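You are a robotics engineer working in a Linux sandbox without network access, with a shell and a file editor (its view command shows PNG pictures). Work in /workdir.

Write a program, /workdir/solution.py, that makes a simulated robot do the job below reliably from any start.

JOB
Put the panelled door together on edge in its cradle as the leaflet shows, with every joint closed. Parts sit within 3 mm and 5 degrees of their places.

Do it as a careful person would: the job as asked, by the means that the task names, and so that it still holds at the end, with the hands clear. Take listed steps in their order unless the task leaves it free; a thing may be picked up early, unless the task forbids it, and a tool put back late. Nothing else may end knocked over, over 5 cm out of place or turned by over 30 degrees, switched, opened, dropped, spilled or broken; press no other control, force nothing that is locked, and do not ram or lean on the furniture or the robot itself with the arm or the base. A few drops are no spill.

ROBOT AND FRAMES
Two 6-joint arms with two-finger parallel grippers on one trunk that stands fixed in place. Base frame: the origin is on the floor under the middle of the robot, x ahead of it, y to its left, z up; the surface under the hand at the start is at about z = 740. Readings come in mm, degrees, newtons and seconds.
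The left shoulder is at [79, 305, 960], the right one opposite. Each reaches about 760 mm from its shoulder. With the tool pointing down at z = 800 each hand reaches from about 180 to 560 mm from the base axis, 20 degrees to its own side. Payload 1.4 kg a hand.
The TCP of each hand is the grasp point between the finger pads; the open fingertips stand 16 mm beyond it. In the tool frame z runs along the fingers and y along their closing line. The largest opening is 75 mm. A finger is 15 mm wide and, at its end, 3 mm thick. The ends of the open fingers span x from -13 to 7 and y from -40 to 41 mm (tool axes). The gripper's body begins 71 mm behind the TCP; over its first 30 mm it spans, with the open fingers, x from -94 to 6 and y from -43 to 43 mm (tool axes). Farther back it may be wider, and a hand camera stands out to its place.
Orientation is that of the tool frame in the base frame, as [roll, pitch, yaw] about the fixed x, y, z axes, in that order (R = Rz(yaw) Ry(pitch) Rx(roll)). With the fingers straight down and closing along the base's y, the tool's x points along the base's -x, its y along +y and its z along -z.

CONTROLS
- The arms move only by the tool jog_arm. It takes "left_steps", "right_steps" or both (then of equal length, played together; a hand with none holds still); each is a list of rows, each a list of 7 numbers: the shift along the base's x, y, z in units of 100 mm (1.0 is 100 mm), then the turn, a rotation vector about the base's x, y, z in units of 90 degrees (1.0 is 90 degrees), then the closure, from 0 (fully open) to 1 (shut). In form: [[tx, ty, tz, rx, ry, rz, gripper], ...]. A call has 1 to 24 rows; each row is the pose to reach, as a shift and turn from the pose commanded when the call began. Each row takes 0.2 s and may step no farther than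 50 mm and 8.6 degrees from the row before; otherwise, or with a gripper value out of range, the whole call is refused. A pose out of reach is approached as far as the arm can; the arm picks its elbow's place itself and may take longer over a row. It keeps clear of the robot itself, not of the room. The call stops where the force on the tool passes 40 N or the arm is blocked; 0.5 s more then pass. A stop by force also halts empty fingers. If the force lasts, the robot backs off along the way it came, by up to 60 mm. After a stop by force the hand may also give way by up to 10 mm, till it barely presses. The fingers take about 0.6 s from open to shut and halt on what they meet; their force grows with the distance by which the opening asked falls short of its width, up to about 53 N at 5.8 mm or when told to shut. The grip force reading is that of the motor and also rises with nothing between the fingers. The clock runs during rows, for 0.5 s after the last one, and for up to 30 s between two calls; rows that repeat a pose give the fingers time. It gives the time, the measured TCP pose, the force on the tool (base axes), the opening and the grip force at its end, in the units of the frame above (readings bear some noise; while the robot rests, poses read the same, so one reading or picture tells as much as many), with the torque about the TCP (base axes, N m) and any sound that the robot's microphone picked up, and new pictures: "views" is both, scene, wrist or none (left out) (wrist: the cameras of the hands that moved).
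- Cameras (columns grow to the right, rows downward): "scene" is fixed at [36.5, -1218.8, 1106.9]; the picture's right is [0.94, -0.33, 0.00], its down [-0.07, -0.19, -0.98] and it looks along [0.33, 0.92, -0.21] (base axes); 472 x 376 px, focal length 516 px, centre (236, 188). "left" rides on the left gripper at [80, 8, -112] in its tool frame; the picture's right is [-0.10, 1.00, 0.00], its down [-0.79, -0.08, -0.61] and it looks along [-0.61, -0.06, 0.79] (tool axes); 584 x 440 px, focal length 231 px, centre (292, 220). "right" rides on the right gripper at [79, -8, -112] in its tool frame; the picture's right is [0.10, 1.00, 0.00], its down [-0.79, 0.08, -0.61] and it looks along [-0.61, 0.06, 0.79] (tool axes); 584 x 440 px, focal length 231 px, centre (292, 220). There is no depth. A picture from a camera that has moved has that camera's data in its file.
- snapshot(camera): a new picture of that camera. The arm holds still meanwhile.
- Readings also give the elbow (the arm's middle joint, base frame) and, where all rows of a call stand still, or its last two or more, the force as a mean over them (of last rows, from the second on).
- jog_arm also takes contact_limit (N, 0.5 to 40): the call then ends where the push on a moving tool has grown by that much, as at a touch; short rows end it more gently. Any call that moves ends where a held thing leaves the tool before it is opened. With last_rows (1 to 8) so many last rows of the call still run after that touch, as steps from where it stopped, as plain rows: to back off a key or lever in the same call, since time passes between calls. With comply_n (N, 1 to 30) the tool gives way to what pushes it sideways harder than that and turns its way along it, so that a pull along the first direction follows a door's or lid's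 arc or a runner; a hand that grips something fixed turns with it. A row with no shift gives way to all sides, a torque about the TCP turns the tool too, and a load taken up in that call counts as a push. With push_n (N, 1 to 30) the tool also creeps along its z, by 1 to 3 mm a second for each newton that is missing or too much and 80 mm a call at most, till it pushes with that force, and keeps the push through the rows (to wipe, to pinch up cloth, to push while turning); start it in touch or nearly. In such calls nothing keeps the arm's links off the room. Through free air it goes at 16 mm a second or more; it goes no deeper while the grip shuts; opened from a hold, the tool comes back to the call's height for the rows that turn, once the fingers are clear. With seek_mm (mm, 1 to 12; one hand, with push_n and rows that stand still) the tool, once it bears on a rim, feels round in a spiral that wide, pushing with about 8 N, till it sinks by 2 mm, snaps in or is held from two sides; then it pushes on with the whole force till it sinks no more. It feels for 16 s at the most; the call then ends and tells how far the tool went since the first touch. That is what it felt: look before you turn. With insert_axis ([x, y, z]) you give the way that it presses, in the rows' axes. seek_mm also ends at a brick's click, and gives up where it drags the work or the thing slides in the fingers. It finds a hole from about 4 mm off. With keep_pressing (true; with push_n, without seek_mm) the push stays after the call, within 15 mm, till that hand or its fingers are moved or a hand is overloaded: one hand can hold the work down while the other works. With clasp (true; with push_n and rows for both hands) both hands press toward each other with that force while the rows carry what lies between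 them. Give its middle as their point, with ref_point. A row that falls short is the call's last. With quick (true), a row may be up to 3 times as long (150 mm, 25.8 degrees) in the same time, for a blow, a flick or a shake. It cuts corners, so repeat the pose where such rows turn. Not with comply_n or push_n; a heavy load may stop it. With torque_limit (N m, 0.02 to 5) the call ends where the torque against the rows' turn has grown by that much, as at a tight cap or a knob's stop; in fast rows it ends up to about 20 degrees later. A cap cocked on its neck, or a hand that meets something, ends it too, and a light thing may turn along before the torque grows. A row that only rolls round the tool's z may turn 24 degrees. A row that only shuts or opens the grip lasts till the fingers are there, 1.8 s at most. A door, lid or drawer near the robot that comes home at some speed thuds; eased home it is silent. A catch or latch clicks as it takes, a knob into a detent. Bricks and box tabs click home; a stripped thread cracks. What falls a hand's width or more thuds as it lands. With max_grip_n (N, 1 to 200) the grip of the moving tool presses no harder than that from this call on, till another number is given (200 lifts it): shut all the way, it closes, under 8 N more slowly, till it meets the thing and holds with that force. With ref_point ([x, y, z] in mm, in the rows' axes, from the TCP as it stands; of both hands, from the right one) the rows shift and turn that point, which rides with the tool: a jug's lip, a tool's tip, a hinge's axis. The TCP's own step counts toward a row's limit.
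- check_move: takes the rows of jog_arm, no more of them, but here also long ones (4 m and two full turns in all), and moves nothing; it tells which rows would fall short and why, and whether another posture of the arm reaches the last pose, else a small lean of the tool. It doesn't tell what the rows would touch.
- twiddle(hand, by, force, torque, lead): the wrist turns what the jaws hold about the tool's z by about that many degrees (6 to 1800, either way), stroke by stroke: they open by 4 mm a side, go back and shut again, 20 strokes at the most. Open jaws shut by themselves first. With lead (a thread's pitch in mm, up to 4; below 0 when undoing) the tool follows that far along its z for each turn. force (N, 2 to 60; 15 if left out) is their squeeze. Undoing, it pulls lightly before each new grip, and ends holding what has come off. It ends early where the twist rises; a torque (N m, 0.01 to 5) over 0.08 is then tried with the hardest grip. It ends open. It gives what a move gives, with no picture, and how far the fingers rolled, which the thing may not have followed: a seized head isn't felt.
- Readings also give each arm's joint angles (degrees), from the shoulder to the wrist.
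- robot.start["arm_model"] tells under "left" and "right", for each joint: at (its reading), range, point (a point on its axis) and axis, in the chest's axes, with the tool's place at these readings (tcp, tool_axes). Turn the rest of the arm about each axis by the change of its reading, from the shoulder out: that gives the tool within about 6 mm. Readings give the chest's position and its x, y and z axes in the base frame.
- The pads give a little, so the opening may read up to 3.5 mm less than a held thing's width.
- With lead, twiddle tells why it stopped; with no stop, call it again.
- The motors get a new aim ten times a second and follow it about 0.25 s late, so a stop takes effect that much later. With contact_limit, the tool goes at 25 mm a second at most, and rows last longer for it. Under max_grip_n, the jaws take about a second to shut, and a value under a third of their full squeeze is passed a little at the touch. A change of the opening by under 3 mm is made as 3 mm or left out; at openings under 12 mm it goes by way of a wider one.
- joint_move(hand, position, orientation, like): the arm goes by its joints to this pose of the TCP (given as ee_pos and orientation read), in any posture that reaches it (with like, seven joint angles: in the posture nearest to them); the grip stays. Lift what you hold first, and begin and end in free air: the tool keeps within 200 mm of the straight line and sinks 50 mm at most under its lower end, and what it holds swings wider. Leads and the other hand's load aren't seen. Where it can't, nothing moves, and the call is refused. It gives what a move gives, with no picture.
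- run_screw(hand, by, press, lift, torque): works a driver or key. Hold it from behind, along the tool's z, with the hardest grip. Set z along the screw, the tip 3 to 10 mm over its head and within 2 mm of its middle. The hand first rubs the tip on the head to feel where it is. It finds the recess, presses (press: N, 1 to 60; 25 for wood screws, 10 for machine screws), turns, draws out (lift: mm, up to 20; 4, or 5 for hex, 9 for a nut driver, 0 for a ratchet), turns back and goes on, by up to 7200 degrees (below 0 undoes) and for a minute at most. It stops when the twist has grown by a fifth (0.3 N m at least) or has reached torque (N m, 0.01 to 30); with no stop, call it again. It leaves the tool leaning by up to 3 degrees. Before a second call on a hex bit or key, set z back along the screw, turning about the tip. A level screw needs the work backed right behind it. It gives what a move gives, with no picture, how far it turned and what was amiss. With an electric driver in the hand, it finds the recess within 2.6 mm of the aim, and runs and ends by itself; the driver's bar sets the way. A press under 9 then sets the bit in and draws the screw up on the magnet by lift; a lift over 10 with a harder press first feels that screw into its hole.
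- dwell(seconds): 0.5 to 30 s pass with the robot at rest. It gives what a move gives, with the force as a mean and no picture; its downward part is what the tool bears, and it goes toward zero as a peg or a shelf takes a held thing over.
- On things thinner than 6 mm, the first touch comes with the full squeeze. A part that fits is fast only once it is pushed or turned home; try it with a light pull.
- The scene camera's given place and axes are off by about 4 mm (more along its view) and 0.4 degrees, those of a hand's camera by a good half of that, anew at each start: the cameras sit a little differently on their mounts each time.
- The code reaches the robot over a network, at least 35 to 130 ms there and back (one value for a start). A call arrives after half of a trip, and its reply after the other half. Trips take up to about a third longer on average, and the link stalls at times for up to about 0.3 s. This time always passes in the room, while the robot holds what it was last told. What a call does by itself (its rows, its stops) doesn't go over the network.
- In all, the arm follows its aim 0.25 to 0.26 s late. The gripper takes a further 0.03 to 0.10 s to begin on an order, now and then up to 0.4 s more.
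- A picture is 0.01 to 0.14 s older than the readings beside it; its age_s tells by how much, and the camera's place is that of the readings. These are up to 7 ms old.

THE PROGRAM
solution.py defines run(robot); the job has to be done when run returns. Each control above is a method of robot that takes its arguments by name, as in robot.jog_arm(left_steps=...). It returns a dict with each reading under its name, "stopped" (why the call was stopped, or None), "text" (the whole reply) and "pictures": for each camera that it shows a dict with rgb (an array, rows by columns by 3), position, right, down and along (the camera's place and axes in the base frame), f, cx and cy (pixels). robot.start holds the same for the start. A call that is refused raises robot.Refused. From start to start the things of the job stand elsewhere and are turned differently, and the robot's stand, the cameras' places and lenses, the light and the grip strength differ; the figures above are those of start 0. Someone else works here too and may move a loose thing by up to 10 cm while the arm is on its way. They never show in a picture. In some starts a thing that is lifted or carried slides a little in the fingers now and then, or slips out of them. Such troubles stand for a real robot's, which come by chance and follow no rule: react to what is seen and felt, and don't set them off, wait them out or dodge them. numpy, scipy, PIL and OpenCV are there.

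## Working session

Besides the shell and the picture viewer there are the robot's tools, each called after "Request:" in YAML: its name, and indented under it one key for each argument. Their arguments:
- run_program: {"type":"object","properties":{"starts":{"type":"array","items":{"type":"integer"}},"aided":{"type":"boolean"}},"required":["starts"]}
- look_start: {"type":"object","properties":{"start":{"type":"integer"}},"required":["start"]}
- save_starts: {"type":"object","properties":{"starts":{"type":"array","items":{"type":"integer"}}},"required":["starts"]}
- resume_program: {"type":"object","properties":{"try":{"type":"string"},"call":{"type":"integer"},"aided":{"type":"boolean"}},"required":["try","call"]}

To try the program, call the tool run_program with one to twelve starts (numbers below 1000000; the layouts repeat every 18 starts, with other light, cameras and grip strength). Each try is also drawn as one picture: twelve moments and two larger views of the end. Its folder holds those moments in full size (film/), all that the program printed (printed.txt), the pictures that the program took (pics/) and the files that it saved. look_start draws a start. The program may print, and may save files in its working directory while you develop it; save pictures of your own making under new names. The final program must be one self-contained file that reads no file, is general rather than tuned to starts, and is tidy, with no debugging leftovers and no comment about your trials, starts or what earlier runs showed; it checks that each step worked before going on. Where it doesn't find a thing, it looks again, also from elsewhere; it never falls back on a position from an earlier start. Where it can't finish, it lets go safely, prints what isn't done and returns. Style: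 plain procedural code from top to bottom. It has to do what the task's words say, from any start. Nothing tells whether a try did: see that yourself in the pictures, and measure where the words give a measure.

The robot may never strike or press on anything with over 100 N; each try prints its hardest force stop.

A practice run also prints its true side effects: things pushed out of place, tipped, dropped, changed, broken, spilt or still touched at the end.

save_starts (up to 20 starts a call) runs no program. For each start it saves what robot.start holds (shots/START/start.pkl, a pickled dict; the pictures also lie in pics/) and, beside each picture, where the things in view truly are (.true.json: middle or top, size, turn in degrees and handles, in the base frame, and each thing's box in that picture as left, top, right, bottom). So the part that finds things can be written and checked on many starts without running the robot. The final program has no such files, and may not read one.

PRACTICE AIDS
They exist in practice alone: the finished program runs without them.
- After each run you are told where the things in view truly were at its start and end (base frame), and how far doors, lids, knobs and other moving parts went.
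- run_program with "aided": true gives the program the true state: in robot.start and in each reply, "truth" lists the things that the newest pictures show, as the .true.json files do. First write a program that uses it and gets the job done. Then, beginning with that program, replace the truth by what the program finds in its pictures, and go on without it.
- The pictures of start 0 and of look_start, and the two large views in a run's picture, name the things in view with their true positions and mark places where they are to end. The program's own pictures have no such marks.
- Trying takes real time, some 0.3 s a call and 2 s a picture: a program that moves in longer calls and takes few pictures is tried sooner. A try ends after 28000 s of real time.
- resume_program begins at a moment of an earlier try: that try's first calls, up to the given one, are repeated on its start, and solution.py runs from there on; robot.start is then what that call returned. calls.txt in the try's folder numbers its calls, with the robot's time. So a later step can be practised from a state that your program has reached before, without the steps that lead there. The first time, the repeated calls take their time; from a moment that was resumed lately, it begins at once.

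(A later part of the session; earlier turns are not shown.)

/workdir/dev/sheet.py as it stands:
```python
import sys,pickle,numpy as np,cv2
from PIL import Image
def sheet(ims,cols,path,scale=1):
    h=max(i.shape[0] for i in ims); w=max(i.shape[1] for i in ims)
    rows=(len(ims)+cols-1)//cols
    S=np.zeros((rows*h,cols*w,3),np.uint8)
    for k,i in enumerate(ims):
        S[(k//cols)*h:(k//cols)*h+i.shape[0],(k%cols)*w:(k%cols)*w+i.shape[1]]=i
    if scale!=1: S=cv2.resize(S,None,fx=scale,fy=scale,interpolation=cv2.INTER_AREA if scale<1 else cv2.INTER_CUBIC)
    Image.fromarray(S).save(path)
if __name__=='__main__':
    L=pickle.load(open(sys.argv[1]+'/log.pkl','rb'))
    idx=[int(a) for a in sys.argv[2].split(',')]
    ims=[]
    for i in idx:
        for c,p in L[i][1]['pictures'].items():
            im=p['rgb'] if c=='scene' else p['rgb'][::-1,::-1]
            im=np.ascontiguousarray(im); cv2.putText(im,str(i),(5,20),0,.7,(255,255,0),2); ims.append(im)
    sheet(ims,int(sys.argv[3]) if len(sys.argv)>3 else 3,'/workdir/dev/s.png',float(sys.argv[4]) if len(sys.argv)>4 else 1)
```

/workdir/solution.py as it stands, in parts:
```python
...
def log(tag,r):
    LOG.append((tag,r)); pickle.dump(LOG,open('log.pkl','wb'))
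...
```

View /workdir/dev/s.png

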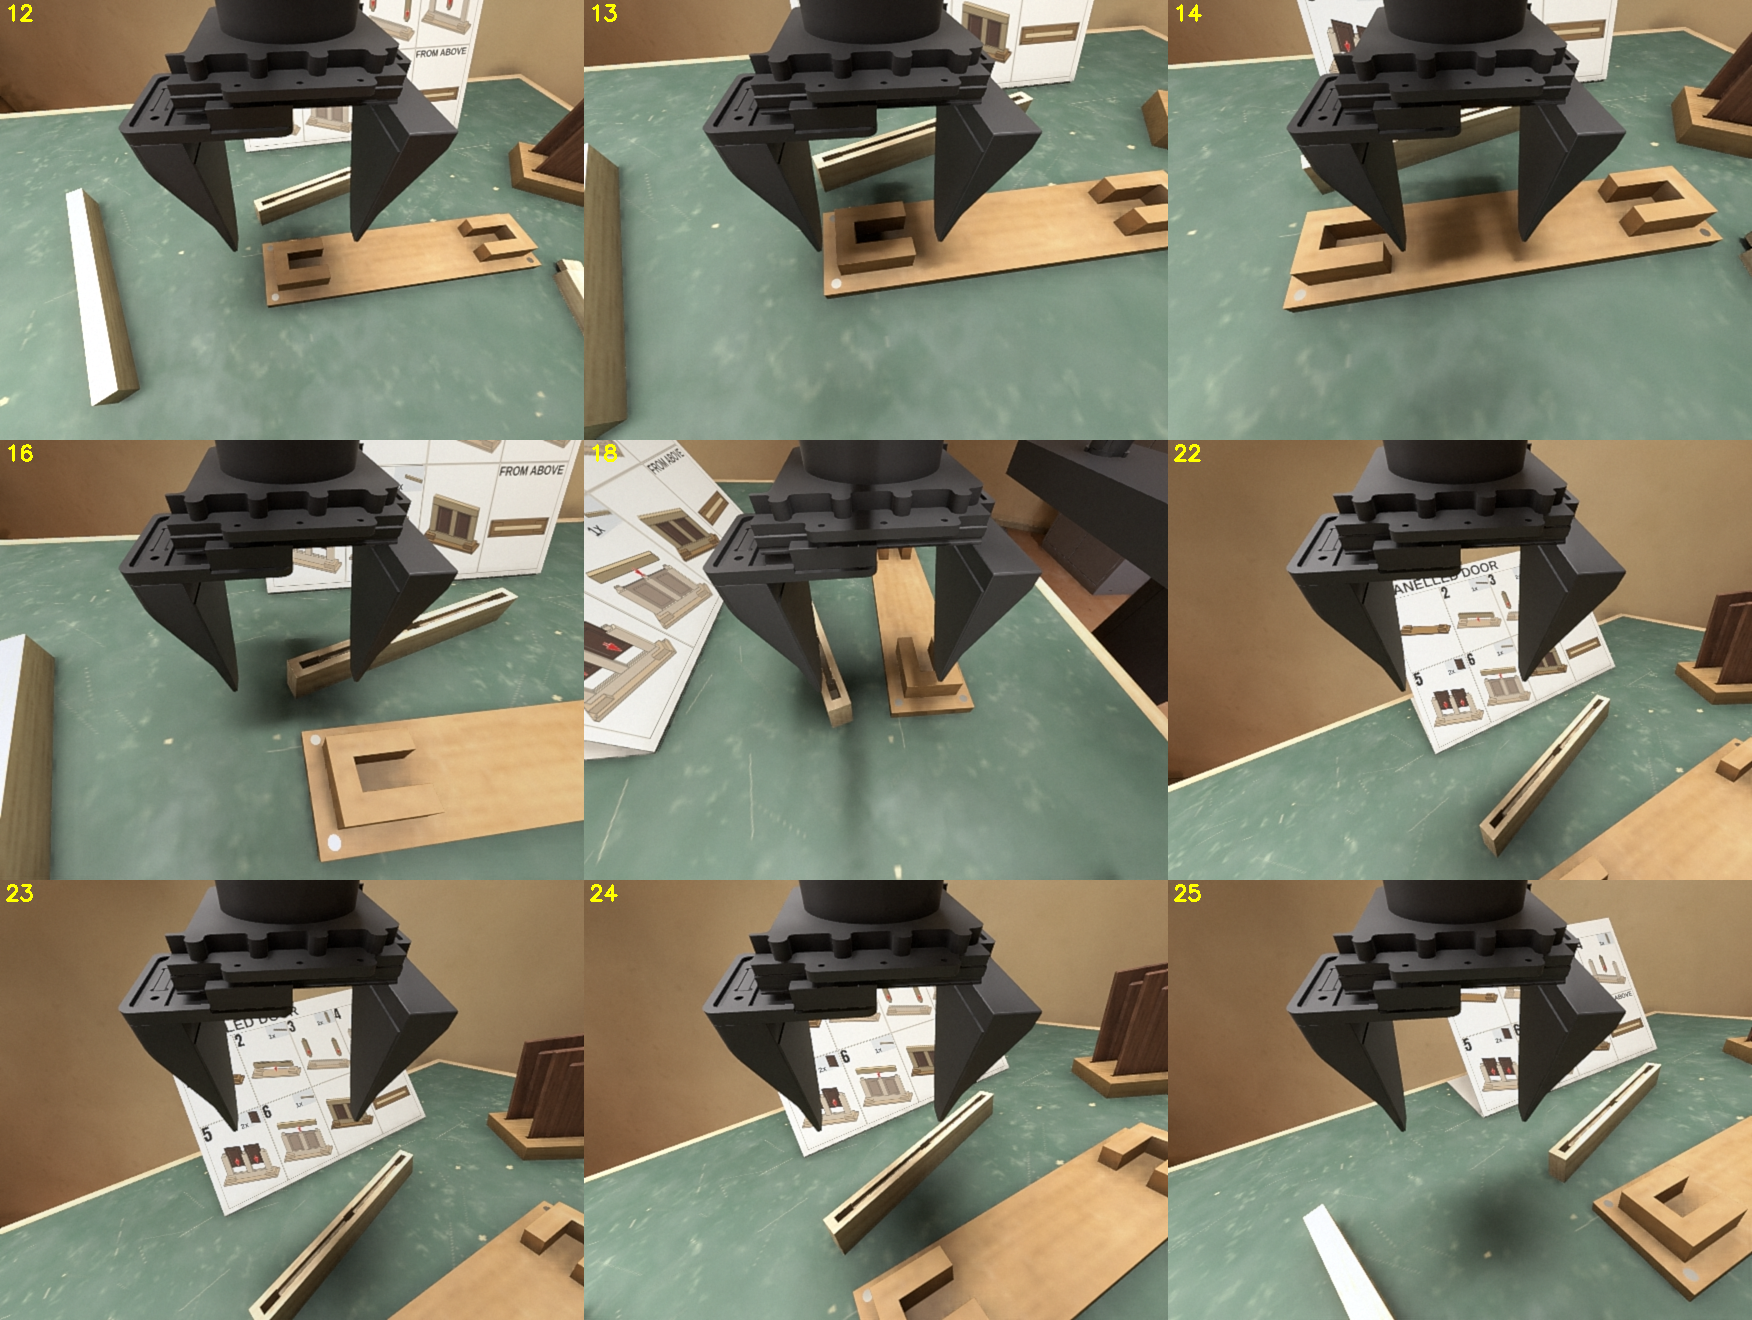

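```bash
cd /workdir; cat > dev/kin0.py <<'E'
import pickle,numpy as np
from scipy.spatial.transform import Rotation as Rot
np.set_printoptions(precision=2,suppress=True,linewidth=200)
IDX=[0,1,3,4,5,6]
def fk(m,q):
    T=np.eye(4)
    for i in IDX:
        a=np.array(m['axis'][i]);a=a/np.linalg.norm(a);p=np.array(m['point'][i])
        R=Rot.from_rotvec(a*np.radians(q[i]-m['at'][i])).as_matrix()
        E=np.eye(4);E[:3,:3]=R;E[:3,3]=p-R@p;T=T@E
    M=np.eye(4);M[:3,:3]=np.array(m['tool_axes']).T;M[:3,3]=m['tcp']
    T=T@M;T[2,3]+=960
    return T
def zero(m):
    T=np.eye(4);out=[]
    q=[0,0,0,90,0,90,0]
    for i in IDX:
        a=np.array(m['axis'][i]);a=a/np.linalg.norm(a);p=np.array(m['point'][i])
        out.append((T[:3,:3]@a,T[:3,:3]@p+T[:3,3]))
        R=Rot.from_rotvec(a*np.radians(q[i]-m['at'][i])).as_matrix()
        E=np.eye(4);E[:3,:3]=R;E[:3,3]=p-R@p;T=T@E
    return out,fk(m,q)
if __name__=='__main__':
    L=pickle.load(open('runs/003_start0/log.pkl','rb'))
    M=L[0][1]['arm_model']
    for h,r in L[1::2]:
        T=fk(M[h],r[h+'_joint angles'])
        R=Rot.from_euler('xyz',r[h+'_orientation'],degrees=True)
        p=r['pictures'][h]
        C=np.array([p['right'],p['down'],p['along']]).T
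        print(h,T[:3,3]-r[h+'_ee_pos'],(Rot.from_matrix(T[:3,:3])*R.inv()).as_rotvec(degrees=True), R.inv().apply(p['position']-np.array(r[h+'_ee_pos'])),(R.inv()*Rot.from_matrix(C)).as_rotvec(degrees=True))
    for s in (0,5):
        M=pickle.load(open(f'shots/{s}/start.pkl','rb'))['arm_model']
        for h in M:
            o,T=zero(M[h]);print(h,M[h]['range'])
            for a,p in o: print('  ',a,p)
            print(T[:3])
    for s in range(18):
        r=pickle.load(open(f'shots/{s}/start.pkl','rb'))
        o=[]
        for h in('left','right'):
            R=Rot.from_euler('xyz',r[h+'_orientation'],degrees=True)
            p=r['pictures'][h]
            C=np.array([p['right'],p['down'],p['along']]).T
            o+=[R.inv().apply(p['position']-np.array(r[h+'_ee_pos'])),(R.inv()*Rot.from_matrix(C)).as_rotvec(degrees=True)]
        if s%3==0: print(s,*o)
E
python3 dev/kin0.py
```

```text
right [ 0.46 -0.28  0.42] [-0.09 -0.11 -0.  ] [  79.84   -7.65 -111.9 ] [-30.51 -27.75  81.12]
right [ 0.29 -0.15  0.11] [ 0.06 -0.02 -0.1 ] [  80.09   -8.16 -111.91] [-30.49 -27.69  81.22]
right [-0.13  0.2   0.32] [0.08 0.01 0.01] [  79.67   -8.13 -112.21] [-30.51 -27.77  81.19]
right [ 0.29 -0.26  0.47] [-0.06 -0.09 -0.04] [  80.08   -7.22 -112.07] [-30.48 -27.7   81.2 ]
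right [ 0.03 -0.11  0.22] [ 0.06 -0.    0.04] [  79.85   -8.32 -111.97] [-30.48 -27.72  81.17]
right [ 0.46 -0.03 -0.07] [ 0.02 -0.05 -0.  ] [  79.83   -7.76 -111.91] [-30.52 -27.73  81.19]
left [0.26 0.19 0.16] [-0.02 -0.09  0.  ] [  80.42    8.08 -111.89] [-28.41 -31.41  91.78]
left [-0.09 -0.1   0.2 ] [0.02 0.01 0.01] [  80.2     7.86 -111.94] [-28.43 -31.35  91.81]
left [ 0.58  0.14 -0.05] [ 0.05 -0.09  0.01] [  79.98    7.71 -111.91] [-28.43 -31.4   91.83]
left [-0.15 -0.25  0.1 ] [-0.02  0.02 -0.  ] [  79.86    7.1  -111.7 ] [-28.4  -31.47  91.72]
left [-0.25 -0.29  0.11] [-0.02  0.03 -0.04] [  79.97    7.64 -112.17] [-28.35 -31.36  91.86]
left [ 0.03 -0.25 -0.19] [ 0.01  0.01 -0.09] [  79.58    7.98 -112.22] [-28.33 -31.41  91.84]
left [-0.24  0.16 -0.35] [0.01 0.05 0.05] [  80.31    7.84 -112.23] [-28.38 -31.31  91.81]
left [[-148.0, 173.0], [-88.0, 118.0], [0.0, 0.0], [2.0, 175.0], [-88.0, 88.0], [2.0, 178.0], [-118.0, 118.0]]
   [ 0.  0. -1.] [ 60.  300.  -40.9]
   [0. 1. 0.] [ 80.03 300.     0.  ]
   [0. 1. 0.] [ 79.98 300.   263.96]
   [0. 1. 0.] [325.01 299.93 324.01]
   [-0. -0.  1.] [399.05 299.99 363.51]
   [-1.  0.  0.] [434.33 299.98 323.97]
[[  -0.      0.      1.    565.36]
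 [  -0.      1.     -0.    299.97]
 [  -1.     -0.     -0.   1240.03]]
right [[-148.0, 173.0], [-88.0, 118.0], [0.0, 0.0], [2.0, 175.0], [-88.0, 88.0], [2.0, 178.0], [-118.0, 118.0]]
   [0. 0. 1.] [  60.  -300.   -40.9]
   [0. 1. 0.] [  80.04 -300.      0.  ]
   [0. 1. 0.] [  80.   -299.97  264.03]
   [0. 1. 0.] [ 324.96 -300.01  323.98]
   [-0.  0. -1.] [ 398.91 -299.97  363.48]
   [ 1.  0. -0.] [ 434.26 -299.98  324.  ]
[[  -0.     -0.      1.    565.25]
 [   0.      1.      0.   -300.04]
 [  -1.     -0.     -0.   1240.04]]
left [[-148.0, 173.0], [-88.0, 118.0], [0.0, 0.0], [2.0, 175.0], [-88.0, 88.0], [2.0, 178.0], [-118.0, 118.0]]
   [ 0.  0. -1.] [ 60.  300.  -40.9]
   [-0.  1.  0.] [ 79.95 299.97   0.  ]
   [-0.  1.  0.] [ 79.95 299.94 264.05]
   [-0.  1. -0.] [324.93 299.93 324.05]
   [-0. -0.  1.] [398.91 300.01 363.62]
   [-1. -0. -0.] [434.23 299.96 324.11]
[[   0.     -0.      1.    565.25]
 [   0.      1.      0.    300.05]
 [  -1.      0.      0.   1240.15]]
right [[-148.0, 173.0], [-88.0, 118.0], [0.0, 0.0], [2.0, 175.0], [-88.0, 88.0], [2.0, 178.0], [-118.0, 118.0]]
   [0. 0. 1.] [  60.  -300.   -40.9]
   [0. 1. 0.] [  79.97 -299.94    0.  ]
   [0. 1. 0.] [  80.04 -299.94  263.98]
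   [ 0.  1. -0.] [ 324.98 -299.97  324.  ]
   [-0.  0. -1.] [ 399.   -300.    363.53]
   [ 1.  0. -0.] [ 434.29 -300.02  324.04]
[[  -0.     -0.      1.    565.28]
 [   0.      1.      0.   -300.02]
 [  -1.      0.     -0.   1240.04]]
0 [  80.11    7.65 -111.97] [-28.43 -31.39  91.81] [  79.96   -8.1  -112.05] [-30.54 -27.64  81.15]
3 [  79.6     8.36 -111.92] [-28.62 -31.47  91.71] [  79.32   -7.41 -111.93] [-30.62 -27.82  81.05]
6 [  79.62    7.22 -112.  ] [-28.37 -31.38  91.82] [  79.74   -8.15 -112.19] [-30.5  -27.68  81.21]
9 [  80.22    6.95 -112.11] [-28.39 -31.34  91.7 ] [  79.96   -8.31 -111.85] [-30.49 -27.72  81.1 ]
12 [  79.92    7.4  -111.41] [-28.57 -31.4   91.77] [  79.11   -7.69 -111.94] [-30.63 -27.84  81.11]
15 [  79.64    8.05 -112.05] [-28.48 -31.3   91.72] [  79.59   -7.4  -111.92] [-30.6  -27.66  81.06]
```

```bash
cd /workdir; cat > dev/ortho.py <<'E'
import pickle,json,numpy as np,cv2,sys
sys.path.insert(0,'dev')
from sheet import sheet
def proj(p,X):
    d=X-p['position'];z=d@p['along']
    return p['cx']+p['f']*(d@p['right'])/z,p['cy']+p['f']*(d@p['down'])/z,z
def ortho(p,z=748,s=2.5):
    xs=np.arange(850,100,-s);ys=np.arange(800,-600,-s)
    X,Y=np.meshgrid(xs,ys,indexing='ij')
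    u,v,w=proj(p,np.stack([X,Y,0*X+z],-1))
    u[w<1]=-10
    return cv2.remap(p['rgb'],(u-.5).astype('f4'),(v-.5).astype('f4'),cv2.INTER_LINEAR)
ims=[]
for s in range(18):
    d=pickle.load(open(f'shots/{s}/start.pkl','rb'))
    im=ortho(d['pictures']['scene'])
    for x in range(200,900,100): cv2.line(im,(0,int((850-x)/2.5)),(600,int((850-x)/2.5)),(0,255,255) if x!=400 else (255,0,0),1)
    for y in range(-500,800,100): cv2.line(im,(int((800-y)/2.5),0),(int((800-y)/2.5),400),(0,255,255) if y else (255,0,0),1)
    cv2.putText(im,str(s),(5,25),0,.9,(255,255,0),2)
    ims.append(im)
sheet(ims,3,'dev/s.png')
E
python3 dev/ortho.py
```

```text
(no output)
```

View /workdir/dev/s.png

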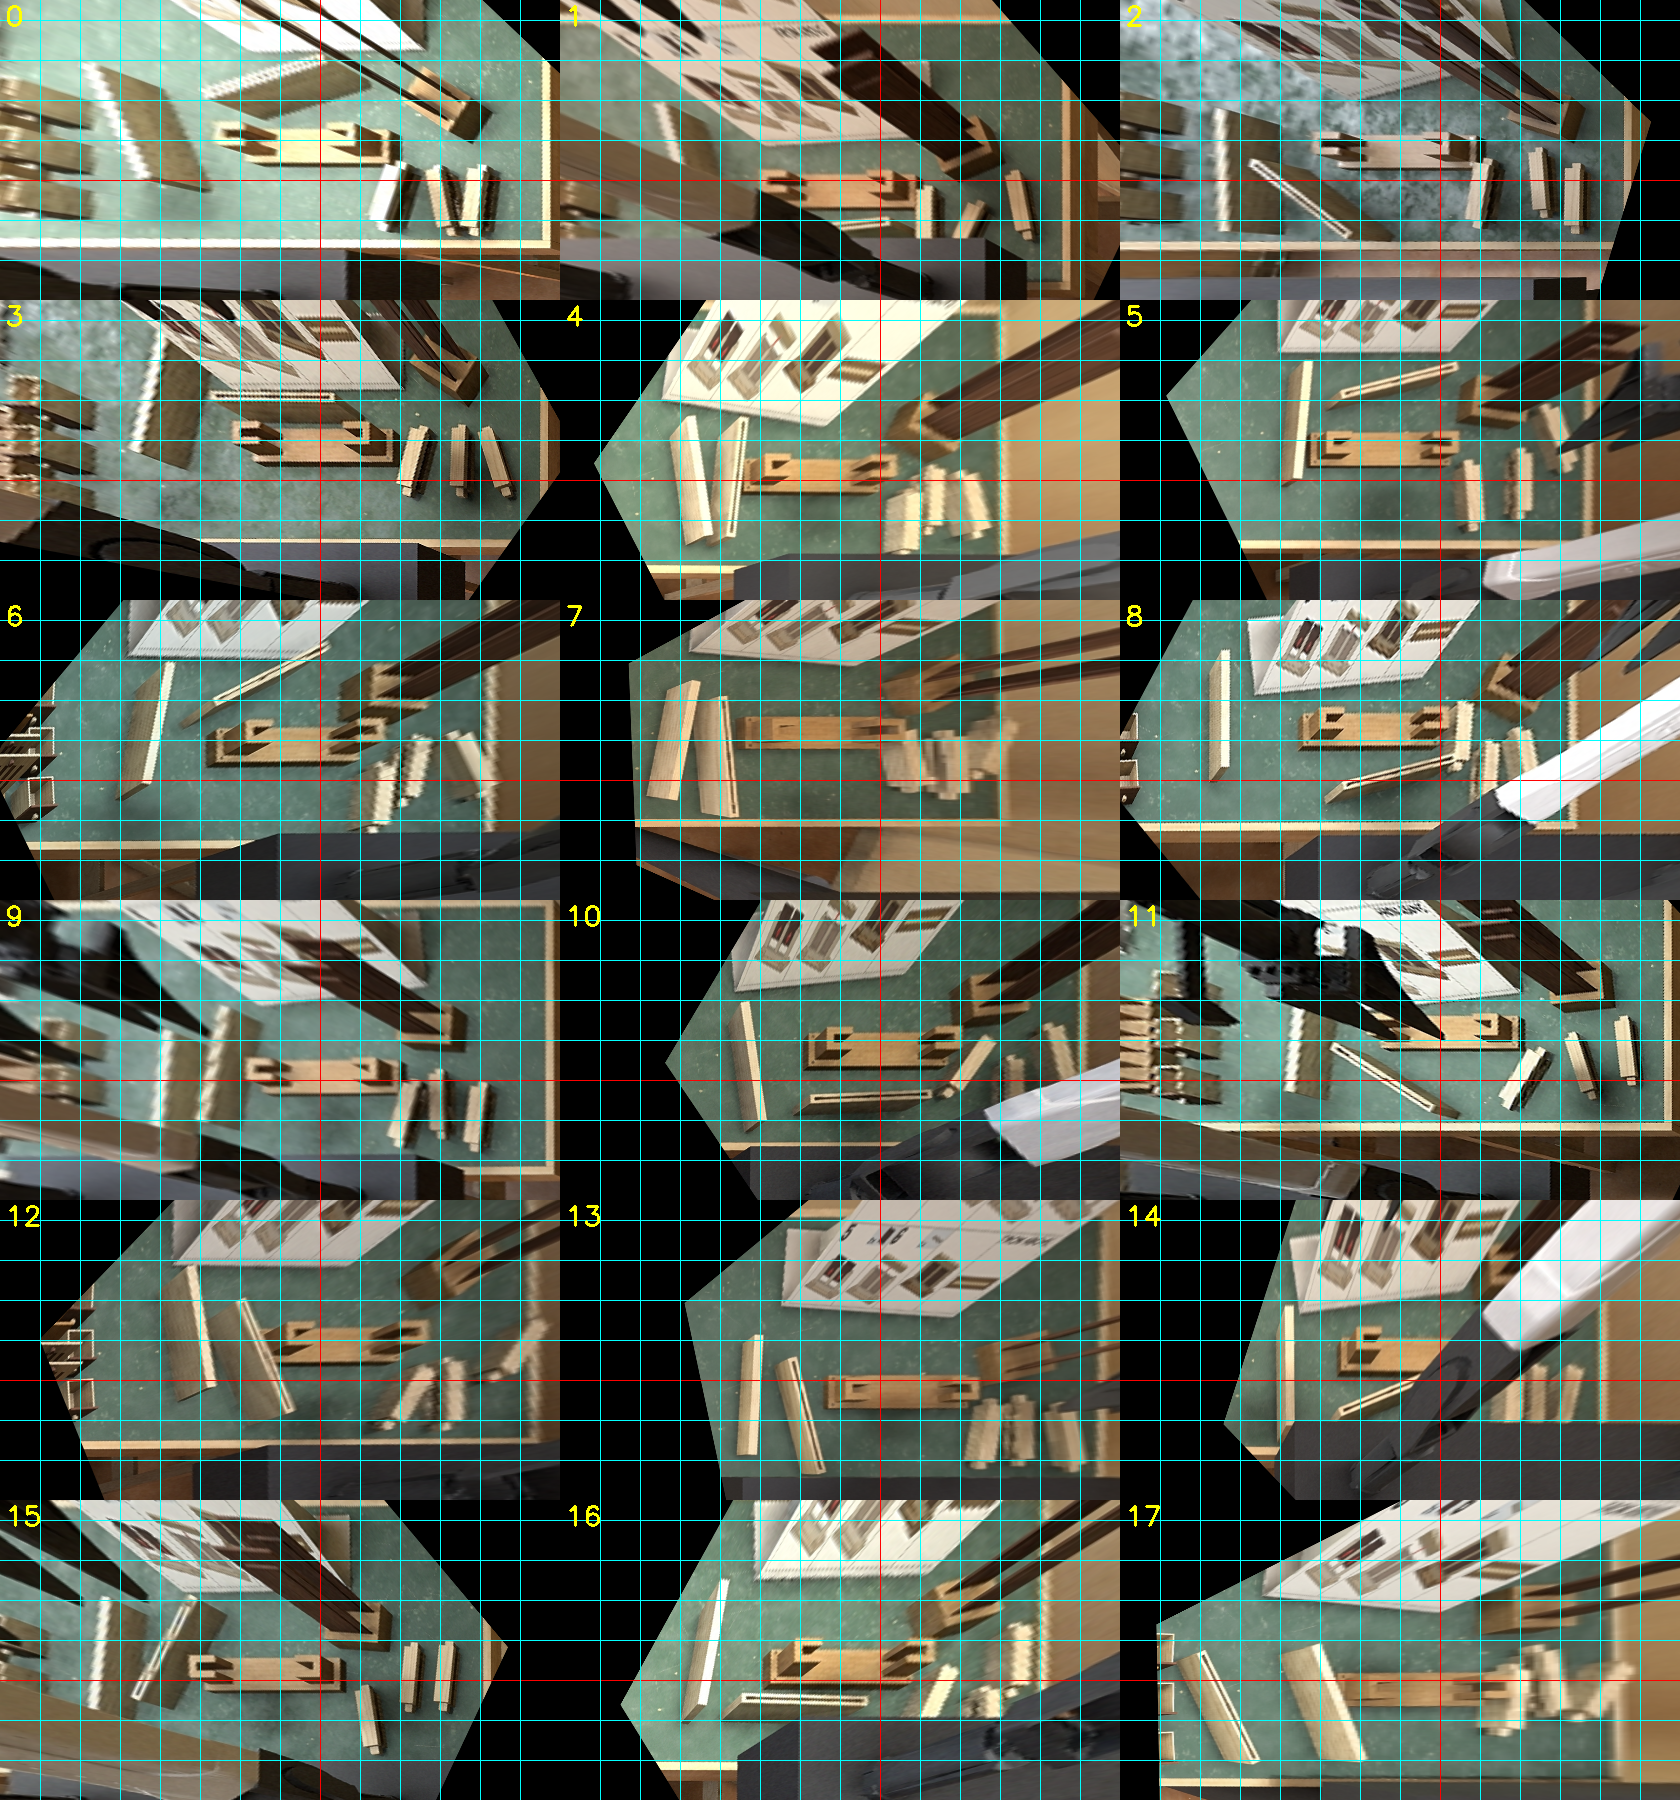

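```bash
cd /workdir
python3 - <<'E'
import pickle,sys,cv2,numpy as np
sys.path.insert(0,'dev')
from sheet import sheet
L=pickle.load(open('runs/003_start0/log.pkl','rb'))
def crop(i,x,y,w=145,h=110,s=6):
    p=list(L[i][1]['pictures'].values())[0]['rgb'][::-1,::-1]
    return cv2.resize(p[y:y+h,x:x+w],None,fx=s,fy=s,interpolation=cv2.INTER_CUBIC)
sheet([crop(6,270,325),crop(7,170,270),crop(24,225,280),crop(9,0,290)],2,'dev/s.png')
E
```

```text
(no output)
```

View /workdir/dev/s.png

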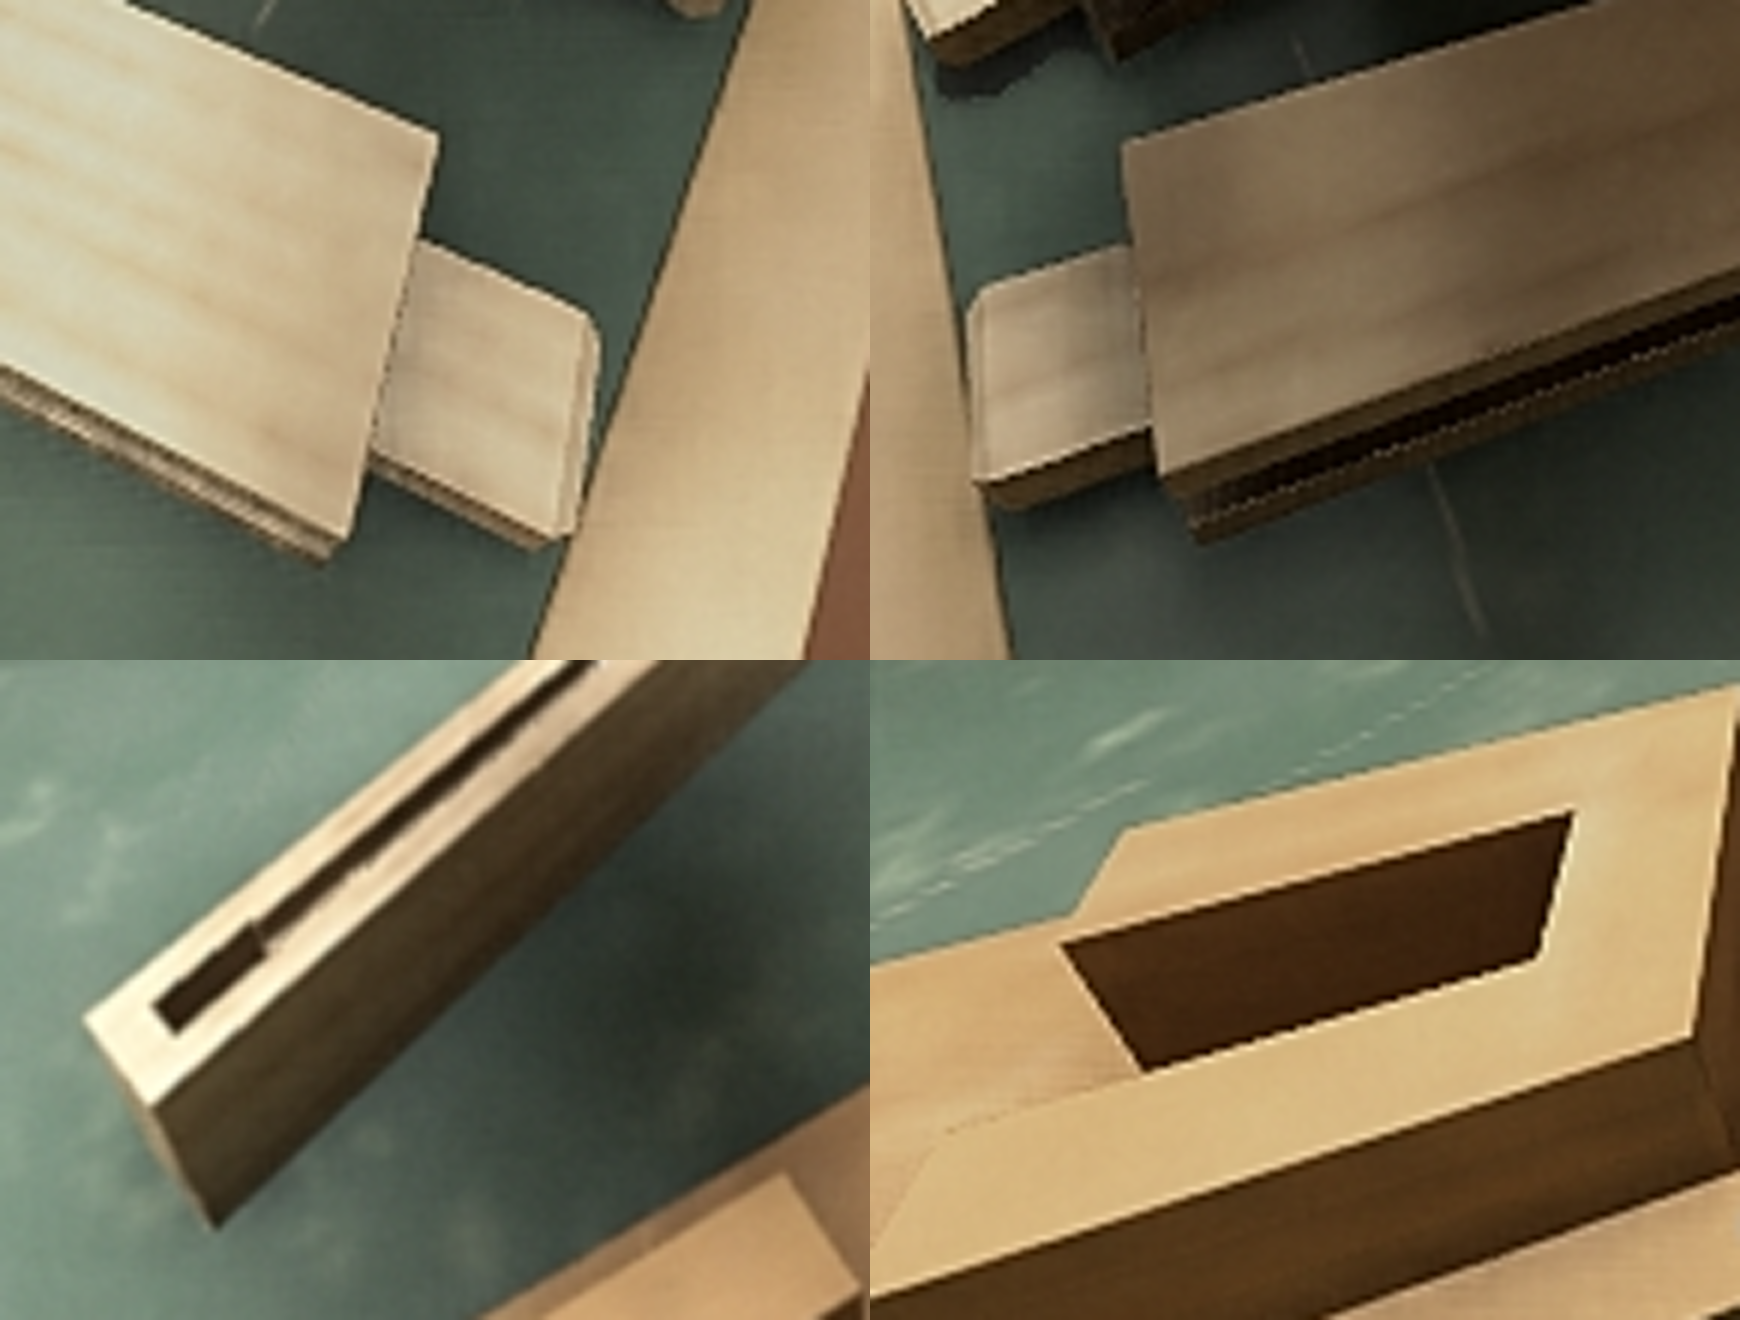

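```bash
cd /workdir; mkdir -p src; cat > src/a_kin.py <<'E'
import numpy as np
import cv2
from scipy.spatial.transform import Rotation as Rot

HANDS = ("left", "right")
SIDE = {"left": 1.0, "right": -1.0}
Q_LOW = np.array([-148.0, -88.0, 2.0, -88.0, 2.0, -118.0])
Q_HIGH = np.array([173.0, 118.0, 175.0, 88.0, 178.0, 118.0])
EX, EY, EZ = np.eye(3)


# ---------------------------------------------------------------- poses and arm kinematics

def pose(R=None, p=(0.0, 0.0, 0.0)):
    T = np.eye(4)
    if R is not None:
        T[:3, :3] = R
    T[:3, 3] = p
    return T


def rot(vector_deg):
    return cv2.Rodrigues(np.radians(np.asarray(vector_deg, float)))[0]


def turn_of(R):
    return Rot.from_matrix(R[:3, :3]).as_rotvec(degrees=True)


def inv(T):
    return pose(T[:3, :3].T, -T[:3, :3].T @ T[:3, 3])


def apply(T, points):
    return np.asarray(points, float) @ T[:3, :3].T + T[:3, 3]


def shifted(T, d):
    return pose(T[:3, :3], T[:3, 3] + d)


def between(A, B, s):
    return pose(rot(s * turn_of(B[:3, :3] @ A[:3, :3].T)) @ A[:3, :3], (1 - s) * A[:3, 3] + s * B[:3, 3])


def chain(hand, q):
    """Points and axes of the six joints, and the tool's pose."""
    s = SIDE[hand]
    phi, q2, psi, theta = np.radians([-s * q[0], q[1], q[1] + q[2] - 90, q[1] + q[2] + q[3] - 90])
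    swing, roll = np.radians([s * (q[4] - 90), -s * q[5]])
    out = np.array([np.cos(phi), np.sin(phi), 0.0])
    n = np.array([-out[1], out[0], 0.0])
    base = np.array([60.0, 300.0 * s, 960.0])
    shoulder = base + 20 * out
    elbow = shoulder + 264 * (np.sin(q2) * out + np.cos(q2) * EZ)
    fore = elbow + (245 * np.cos(psi) + 60 * np.sin(psi)) * out + (60 * np.cos(psi) - 245 * np.sin(psi)) * EZ
    u = np.cos(theta) * out - np.sin(theta) * EZ
    v = np.sin(theta) * out + np.cos(theta) * EZ
    wrist = fore + 74 * u
    z = np.cos(swing) * u + np.sin(swing) * n
    y0 = np.cos(swing) * n - np.sin(swing) * u
    x = -np.cos(roll) * v + np.sin(roll) * y0
    y = np.cos(roll) * y0 + np.sin(roll) * v
    T = pose(np.array([x, y, z]).T, wrist + 166.3 * z + 44 * x)
    return np.array([base, shoulder, elbow, fore, wrist, wrist]), np.array([-s * EZ, n, n, n, s * v, -s * z]), T


def fk(hand, q):
    return chain(hand, q)[2]


def ik(hand, T):
    """Joint angles for tool poses (one or many); NaN where the arm is too short."""
    s = SIDE[hand]
    x, z = T[..., :3, 0], T[..., :3, 2]
    w = T[..., :3, 3] - 166.3 * z - 44 * x - (60.0, 300.0 * s, 960.0)
    phi = np.arctan2(w[..., 1], w[..., 0])
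    c, sn = np.cos(phi), np.sin(phi)
    zr, zn = c * z[..., 0] + sn * z[..., 1], c * z[..., 1] - sn * z[..., 0]
    xr, xn = c * x[..., 0] + sn * x[..., 1], c * x[..., 1] - sn * x[..., 0]
    swing = np.arcsin(np.clip(zn, -1, 1))
    theta = (np.arctan2(-z[..., 2], zr) + np.pi / 2) % (2 * np.pi) - np.pi / 2
    r = np.hypot(w[..., 0], w[..., 1]) - 20 - 74 * np.cos(theta)
    h = w[..., 2] + 74 * np.sin(theta)
    d, fore = np.hypot(r, h), np.hypot(245, 60)
    with np.errstate(invalid="ignore"):
        q2 = np.arctan2(r, h) - np.arccos((d * d + 264 ** 2 - fore ** 2) / (2 * 264 * d))
    psi = np.arctan2(264 * np.cos(q2) - h, r - 264 * np.sin(q2)) + np.arctan2(60, 245)
    xu = xr * np.cos(theta) - x[..., 2] * np.sin(theta)
    xv = xr * np.sin(theta) + x[..., 2] * np.cos(theta)
    roll = np.arctan2(np.cos(swing) * xn - np.sin(swing) * xu, -xv)
    return np.degrees(np.stack([-s * phi, q2, psi - q2 + np.pi / 2, theta - psi, np.pi / 2 + s * swing, -s * roll], -1))


def jacobian(hand, q, point):
    """Shift (mm) of a point that rides on the tool, and turn (degrees), per degree of each joint."""
    points, axes, _ = chain(hand, q)
    return np.vstack([np.radians(np.cross(axes, point - points)).T, axes.T])


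def joints(reading, hand):
    return np.array(reading[hand + "_joint angles"], float)[[0, 1, 3, 4, 5, 6]]


def read_pose(reading, hand):
    R = Rot.from_euler("xyz", reading[hand + "_orientation"], degrees=True).as_matrix()
    return pose(R, reading[hand + "_ee_pos"])


def tool(p, yaw=0.0, tilt=0.0, roll=0.0):
    """Tool pose: fingers down, tilted forward, headed by yaw and rolled about the fingers."""
    return pose(rot(yaw * EZ) @ rot((180 - tilt) * EY) @ rot(roll * EZ), p)
E
cat > dev/t1.py <<'E'
import sys,pickle;sys.path.insert(0,'src')
from a_kin import *
np.set_printoptions(precision=2,suppress=True,linewidth=200)
L=pickle.load(open('runs/003_start0/log.pkl','rb'))
for h,r in L[1::3]:
    q=joints(r,h);T=read_pose(r,h)
    print(h,fk(h,q)[:3,3]-T[:3,3],turn_of(fk(h,q)@inv(T)),ik(h,T)-q)
cm=[([330,-330,860],0,0),([330,-330,800],0,0),([330,-213,800],0,0),([330,-213,800],60,10),([330,-213,800],-60,10),([330,-400,800],-60,10),([330,-400,800],60,10),([400,-330,860],0,0),([440,-280,850],-30,30),([400,-280,950],-30,0),([330,-330,980],0,0)]
qp=joints(L[0][1],'right')
for c,(h,r) in zip(cm,L[1:]):
    q=joints(r,h);print(q-ik(h,tool(*c)),q-qp);qp=q
E
python3 dev/t1.py
```

```text
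right [ 0.45 -0.25  0.38] [-0.09 -0.11 -0.  ] [-0.    0.05  0.05  0.02 -0.08 -0.  ]
right [-0.17  0.09 -0.03] [0.04 0.01 0.  ] [-0.    0.02 -0.04  0.02  0.04 -0.  ]
right [ 0.22 -0.32  0.41] [-0.06 -0.09 -0.04] [ 0.03  0.09 -0.    0.02 -0.03 -0.01]
right [0.48 0.17 0.03] [ 0.01 -0.05 -0.  ] [-0.02 -0.06  0.1   0.01  0.01 -0.02]
left [0.24 0.21 0.15] [-0.01 -0.1   0.  ] [ 0.02  0.09 -0.12  0.12 -0.03  0.02]
left [-0.15  0.1  -0.42] [ 0.04  0.07 -0.03] [-0.   -0.24  0.4  -0.24 -0.01  0.03]
left [-0.13 -0.16  0.11] [-0.01  0.02 -0.01] [-0.02  0.02 -0.   -0.03  0.02 -0.01]
left [ 0.15 -0.34  0.5 ] [-0.03 -0.08  0.01] [-0.03 -0.01  0.1  -0.02 -0.02 -0.04]
left [-0.29  0.2  -0.34] [0.02 0.05 0.05] [ 0.01  0.   -0.07  0.01 -0.03 -0.03]
[ 0.26 -0.88 -0.78  0.66 -0.2   0.36] [-12.1  12.8  22.1 -35.7   0.3 -11.6]
[ 0.16 -0.92 -0.36  0.48 -0.2   0.26] [ -0.1   7.4   6.3 -13.5   0.   -0.1]
[-0.19 -1.22  1.04 -0.52 -0.6  -0.99] [20.6  1.5 -1.4  0.  -0.4 19.7]
[-0.25  1.16 -0.66  0.67  0.74  0.92] [  4.2  -5.5   8.7  -9.   -5.1 -53.4]
[ 0.36  1.13 -0.46 -0.56 -0.66 -0.82] [ -4.1  -0.3   0.4   3.9  14.7 112.9]
[ 0.29 -0.91  0.72  0.31  0.78  0.82] [-37.2  -1.   -0.1  -4.2  -2.1 -35.7]
[-0.29 -0.41  0.29 -0.5   0.56  0.73] [   4.     0.2   -0.2    5.   -16.1 -114.9]
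[-0.23 -1.16  1.15 -0.69 -0.8  -0.73] [ 13.1  11.3 -31.7  22.5   8.4  71.4]
[-0.21  1.42 -0.97  0.98 -1.06 -0.83] [ 11.6 -10.   20.5 -33.1  17.3  37.6]
[ 0.2  -0.9   1.15 -0.74  0.6   0.6 ] [ -7.    4.6 -33.1  51.3 -15.9  -2.1]
[ 0.36  1.18 -0.68 -0.31  0.6   0.86] [ -5.  -12.2   9.9   3.    0.  -34.9]
```

```bash
cd /workdir; cat > dev/ex2.py <<'E'
import pickle
LOG=[]
def run(robot):
    LOG.append(('start',robot.start))
    qc={h:ik(h,read_pose(robot.start,h)) for h in HANDS}
    G={'left':0,'right':0}
    def go(h,T,g=None,views='wrist',tag=''):
        if g is not None: G[h]=g
        q=ik(h,T)
        if not np.all((q>Q_LOW+3)&(q<Q_HIGH-3)) or q[2]<25: print('skip',h,T[:3,3],q.round()); return
        q0=qc[h];n=1
        while True:
            Ts=[fk(h,q0+(q-q0)*i/n) for i in range(n+1)]
            if all(np.linalg.norm(a[:3,3]-b[:3,3])<35 and np.linalg.norm(turn_of(b@inv(a)))<8 for a,b in zip(Ts,Ts[1:])): break
            n+=1
        Ts+=[Ts[-1]]*2
        while len(Ts)>1:
            A=Ts[0];part=Ts[1:21];Ts=Ts[len(part):]
            r=robot.jog_arm(**{h+'_steps':[[*((B[:3,3]-A[:3,3])/100),*(turn_of(B@inv(A))/90),G[h]] for B in part]},views=views if len(Ts)==1 else 'none')
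        qc[h]=q
        e=joints(r,h)-q
        print(len(LOG),h,T[:3,3].round(),e.round(2),r['stopped'],[l for l in r['text'].split('\n') if 'reach' in l or 'sound' in l])
        if np.abs(e).max()>2.5: qc[h]=joints(r,h)
        r['qc']=q
        LOG.append((h,r))
    def aim(target,yaw,tilt,dist,roll=0):
        T=tool((0,0,0),yaw,tilt,roll)
        d=T[:3,:3]@np.array([-.25,0,.97])
        return shifted(T,np.array(target)-dist*d-T[:3,:3]@np.array([80,0,-112]))
    home={'left':tool((280,380,960),10,10),'right':tool((280,-420,980),-20,10)}
    go('left',home['left']);go('right',home['right'])
    h='left'
    for y in (170,70,-30,-110):
        go(h,aim((680,y,900),-10,55,210),g=1)
    go(h,aim((640,130,800),-10,50,210));go(h,aim((640,20,800),-10,50,210));go(h,aim((640,-100,800),-10,50,210))
    go(h,tool((400,100,900),0,10),g=0.5)
    # stile from above
    for s in (-110,0,110):
        c=np.array([306,219,776])+s*np.array([np.cos(np.radians(15)),np.sin(np.radians(15)),0])
        go(h,aim(c,15,-10,180),g=0)
    go(h,tool((400,150,900),-40,0))
    for s in (110,0,-110):
        c=np.array([306,219,776])+s*np.array([np.cos(np.radians(15)),np.sin(np.radians(15)),0])
        go(h,aim(c,-75,-5,180),g=0.7)
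    rng=np.random.default_rng(1)
    for h in HANDS:
        n=0
        go(h,tool((330,SIDE[h]*150,950),0,20))
        while n<30:
            T=aim((370,-35+rng.uniform(-60,60),750),rng.uniform(-100,100),rng.uniform(-25,65),rng.uniform(220,400),rng.uniform(-25,25))
            q=ik(h,T)
            if not np.all((q>Q_LOW+5)&(q<Q_HIGH-5)) or q[2]<28: continue
            ok=True
            for s in np.linspace(0,1,12):
                B=fk(h,qc[h]+s*(q-qc[h]))
                P=apply(B,[(0,0,16),(100,0,-112),(-94,45,-71),(-94,-45,-71),(6,45,-71),(6,-45,-71),(-44,0,-200)])
                if P[:,2].min()<815 or P[:,0].max()>560 or (P[:,0].min()<200) or np.any((P[:,1]<-200)&(P[:,0]>350)&(P[:,2]<940)): ok=False
            if ok:
                go(h,T,g=0 if n%5 else 0.5);n+=1
        go(h,tool((330,SIDE[h]*150,980),0,20),views='none')
        go(h,home[h])
    pickle.dump(LOG,open('log.pkl','wb'))
E
cat src/a_kin.py dev/ex2.py > solution.py
```

```text
(no output)
```

Request:
run_program:
  starts: [13,31]

```text
start 13: the simulator could not run this start; take another

start 31: the simulator could not run this start; take another
```

```bash
cd /workdir; ls runs; cut -c1-200 runs/004_start13/printed.txt | head -32; python3 dev/sheet.py runs/004_start13 3,4,5,6,7,8,9,10,11
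```

```text
002_start1
003_start0
004_start13
004_start31
1 left [280. 380. 960.] [ 0.51  0.94 -0.81  0.64  0.63  0.86] None []
2 right [ 280. -420.  980.] [-0.16 -0.74 -0.47  0.52  0.71  0.22] None []
3 left [622. 180. 975.] [ 0.18 -1.26  1.16  0.98 -0.46 -0.55] None []
4 left [622.  80. 975.] [ 0.2  -1.84  1.84 -1.1  -0.65 -0.58] None []
5 left [622. -20. 975.] [ 0.2  -2.35  3.14 -2.08 -0.74 -0.66] None []
skip left [621.55866139 -99.69521521 975.12364043] [ 40.  nan  nan  nan 114.  18.]
6 left [588. 139. 880.] [-0.05  3.59 -2.4   1.9   1.44  1.25] None []
7 left [588.  29. 880.] [-0.   -3.36  2.79 -2.68 -0.86 -1.71] None []
8 left [588. -91. 880.] [-0.05  3.6  -7.71  4.14 -0.3   0.22] None []
9 left [400. 100. 900.] [ 0.27  2.64 -0.21 -0.9   1.3  -0.46] None []
10 left [244. 202. 832.] [-0.63 -0.79 -0.73  2.45  0.13 -0.54] None []
11 left [350. 231. 832.] [-0.51 -2.54  1.25  0.37 -1.11  0.91] None []
12 left [456. 259. 832.] [ 0.28  0.46 -1.31  0.92 -0.07  0.34] None []
13 left [400. 150. 900.] [-0.    1.57 -0.42  0.45  0.3   0.4 ] None []
14 left [423. 209. 835.] [ 0.33 -1.09  0.28 -0.66  0.08  0.43] None []
15 left [316. 180. 835.] [-0.19  1.38  0.37 -0.87  0.76 -0.9 ] None []
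16 left [210. 152. 835.] [-0.09  1.45  0.04 -0.47  1.28 -0.87] None []
17 left [330. 150. 950.] [-0.22  1.84  0.6  -0.43 -0.4  -1.38] None []Traceback (most recent call last):
  File "/workdir/dev/sheet.py", line 12, in <module>
    L=pickle.load(open(sys.argv[1]+'/log.pkl','rb'))
                  ~~~~^^^^^^^^^^^^^^^^^^^^^^^^^^^^^
FileNotFoundError: [Errno 2] No such file or directory: 'runs/004_start13/log.pkl'
```

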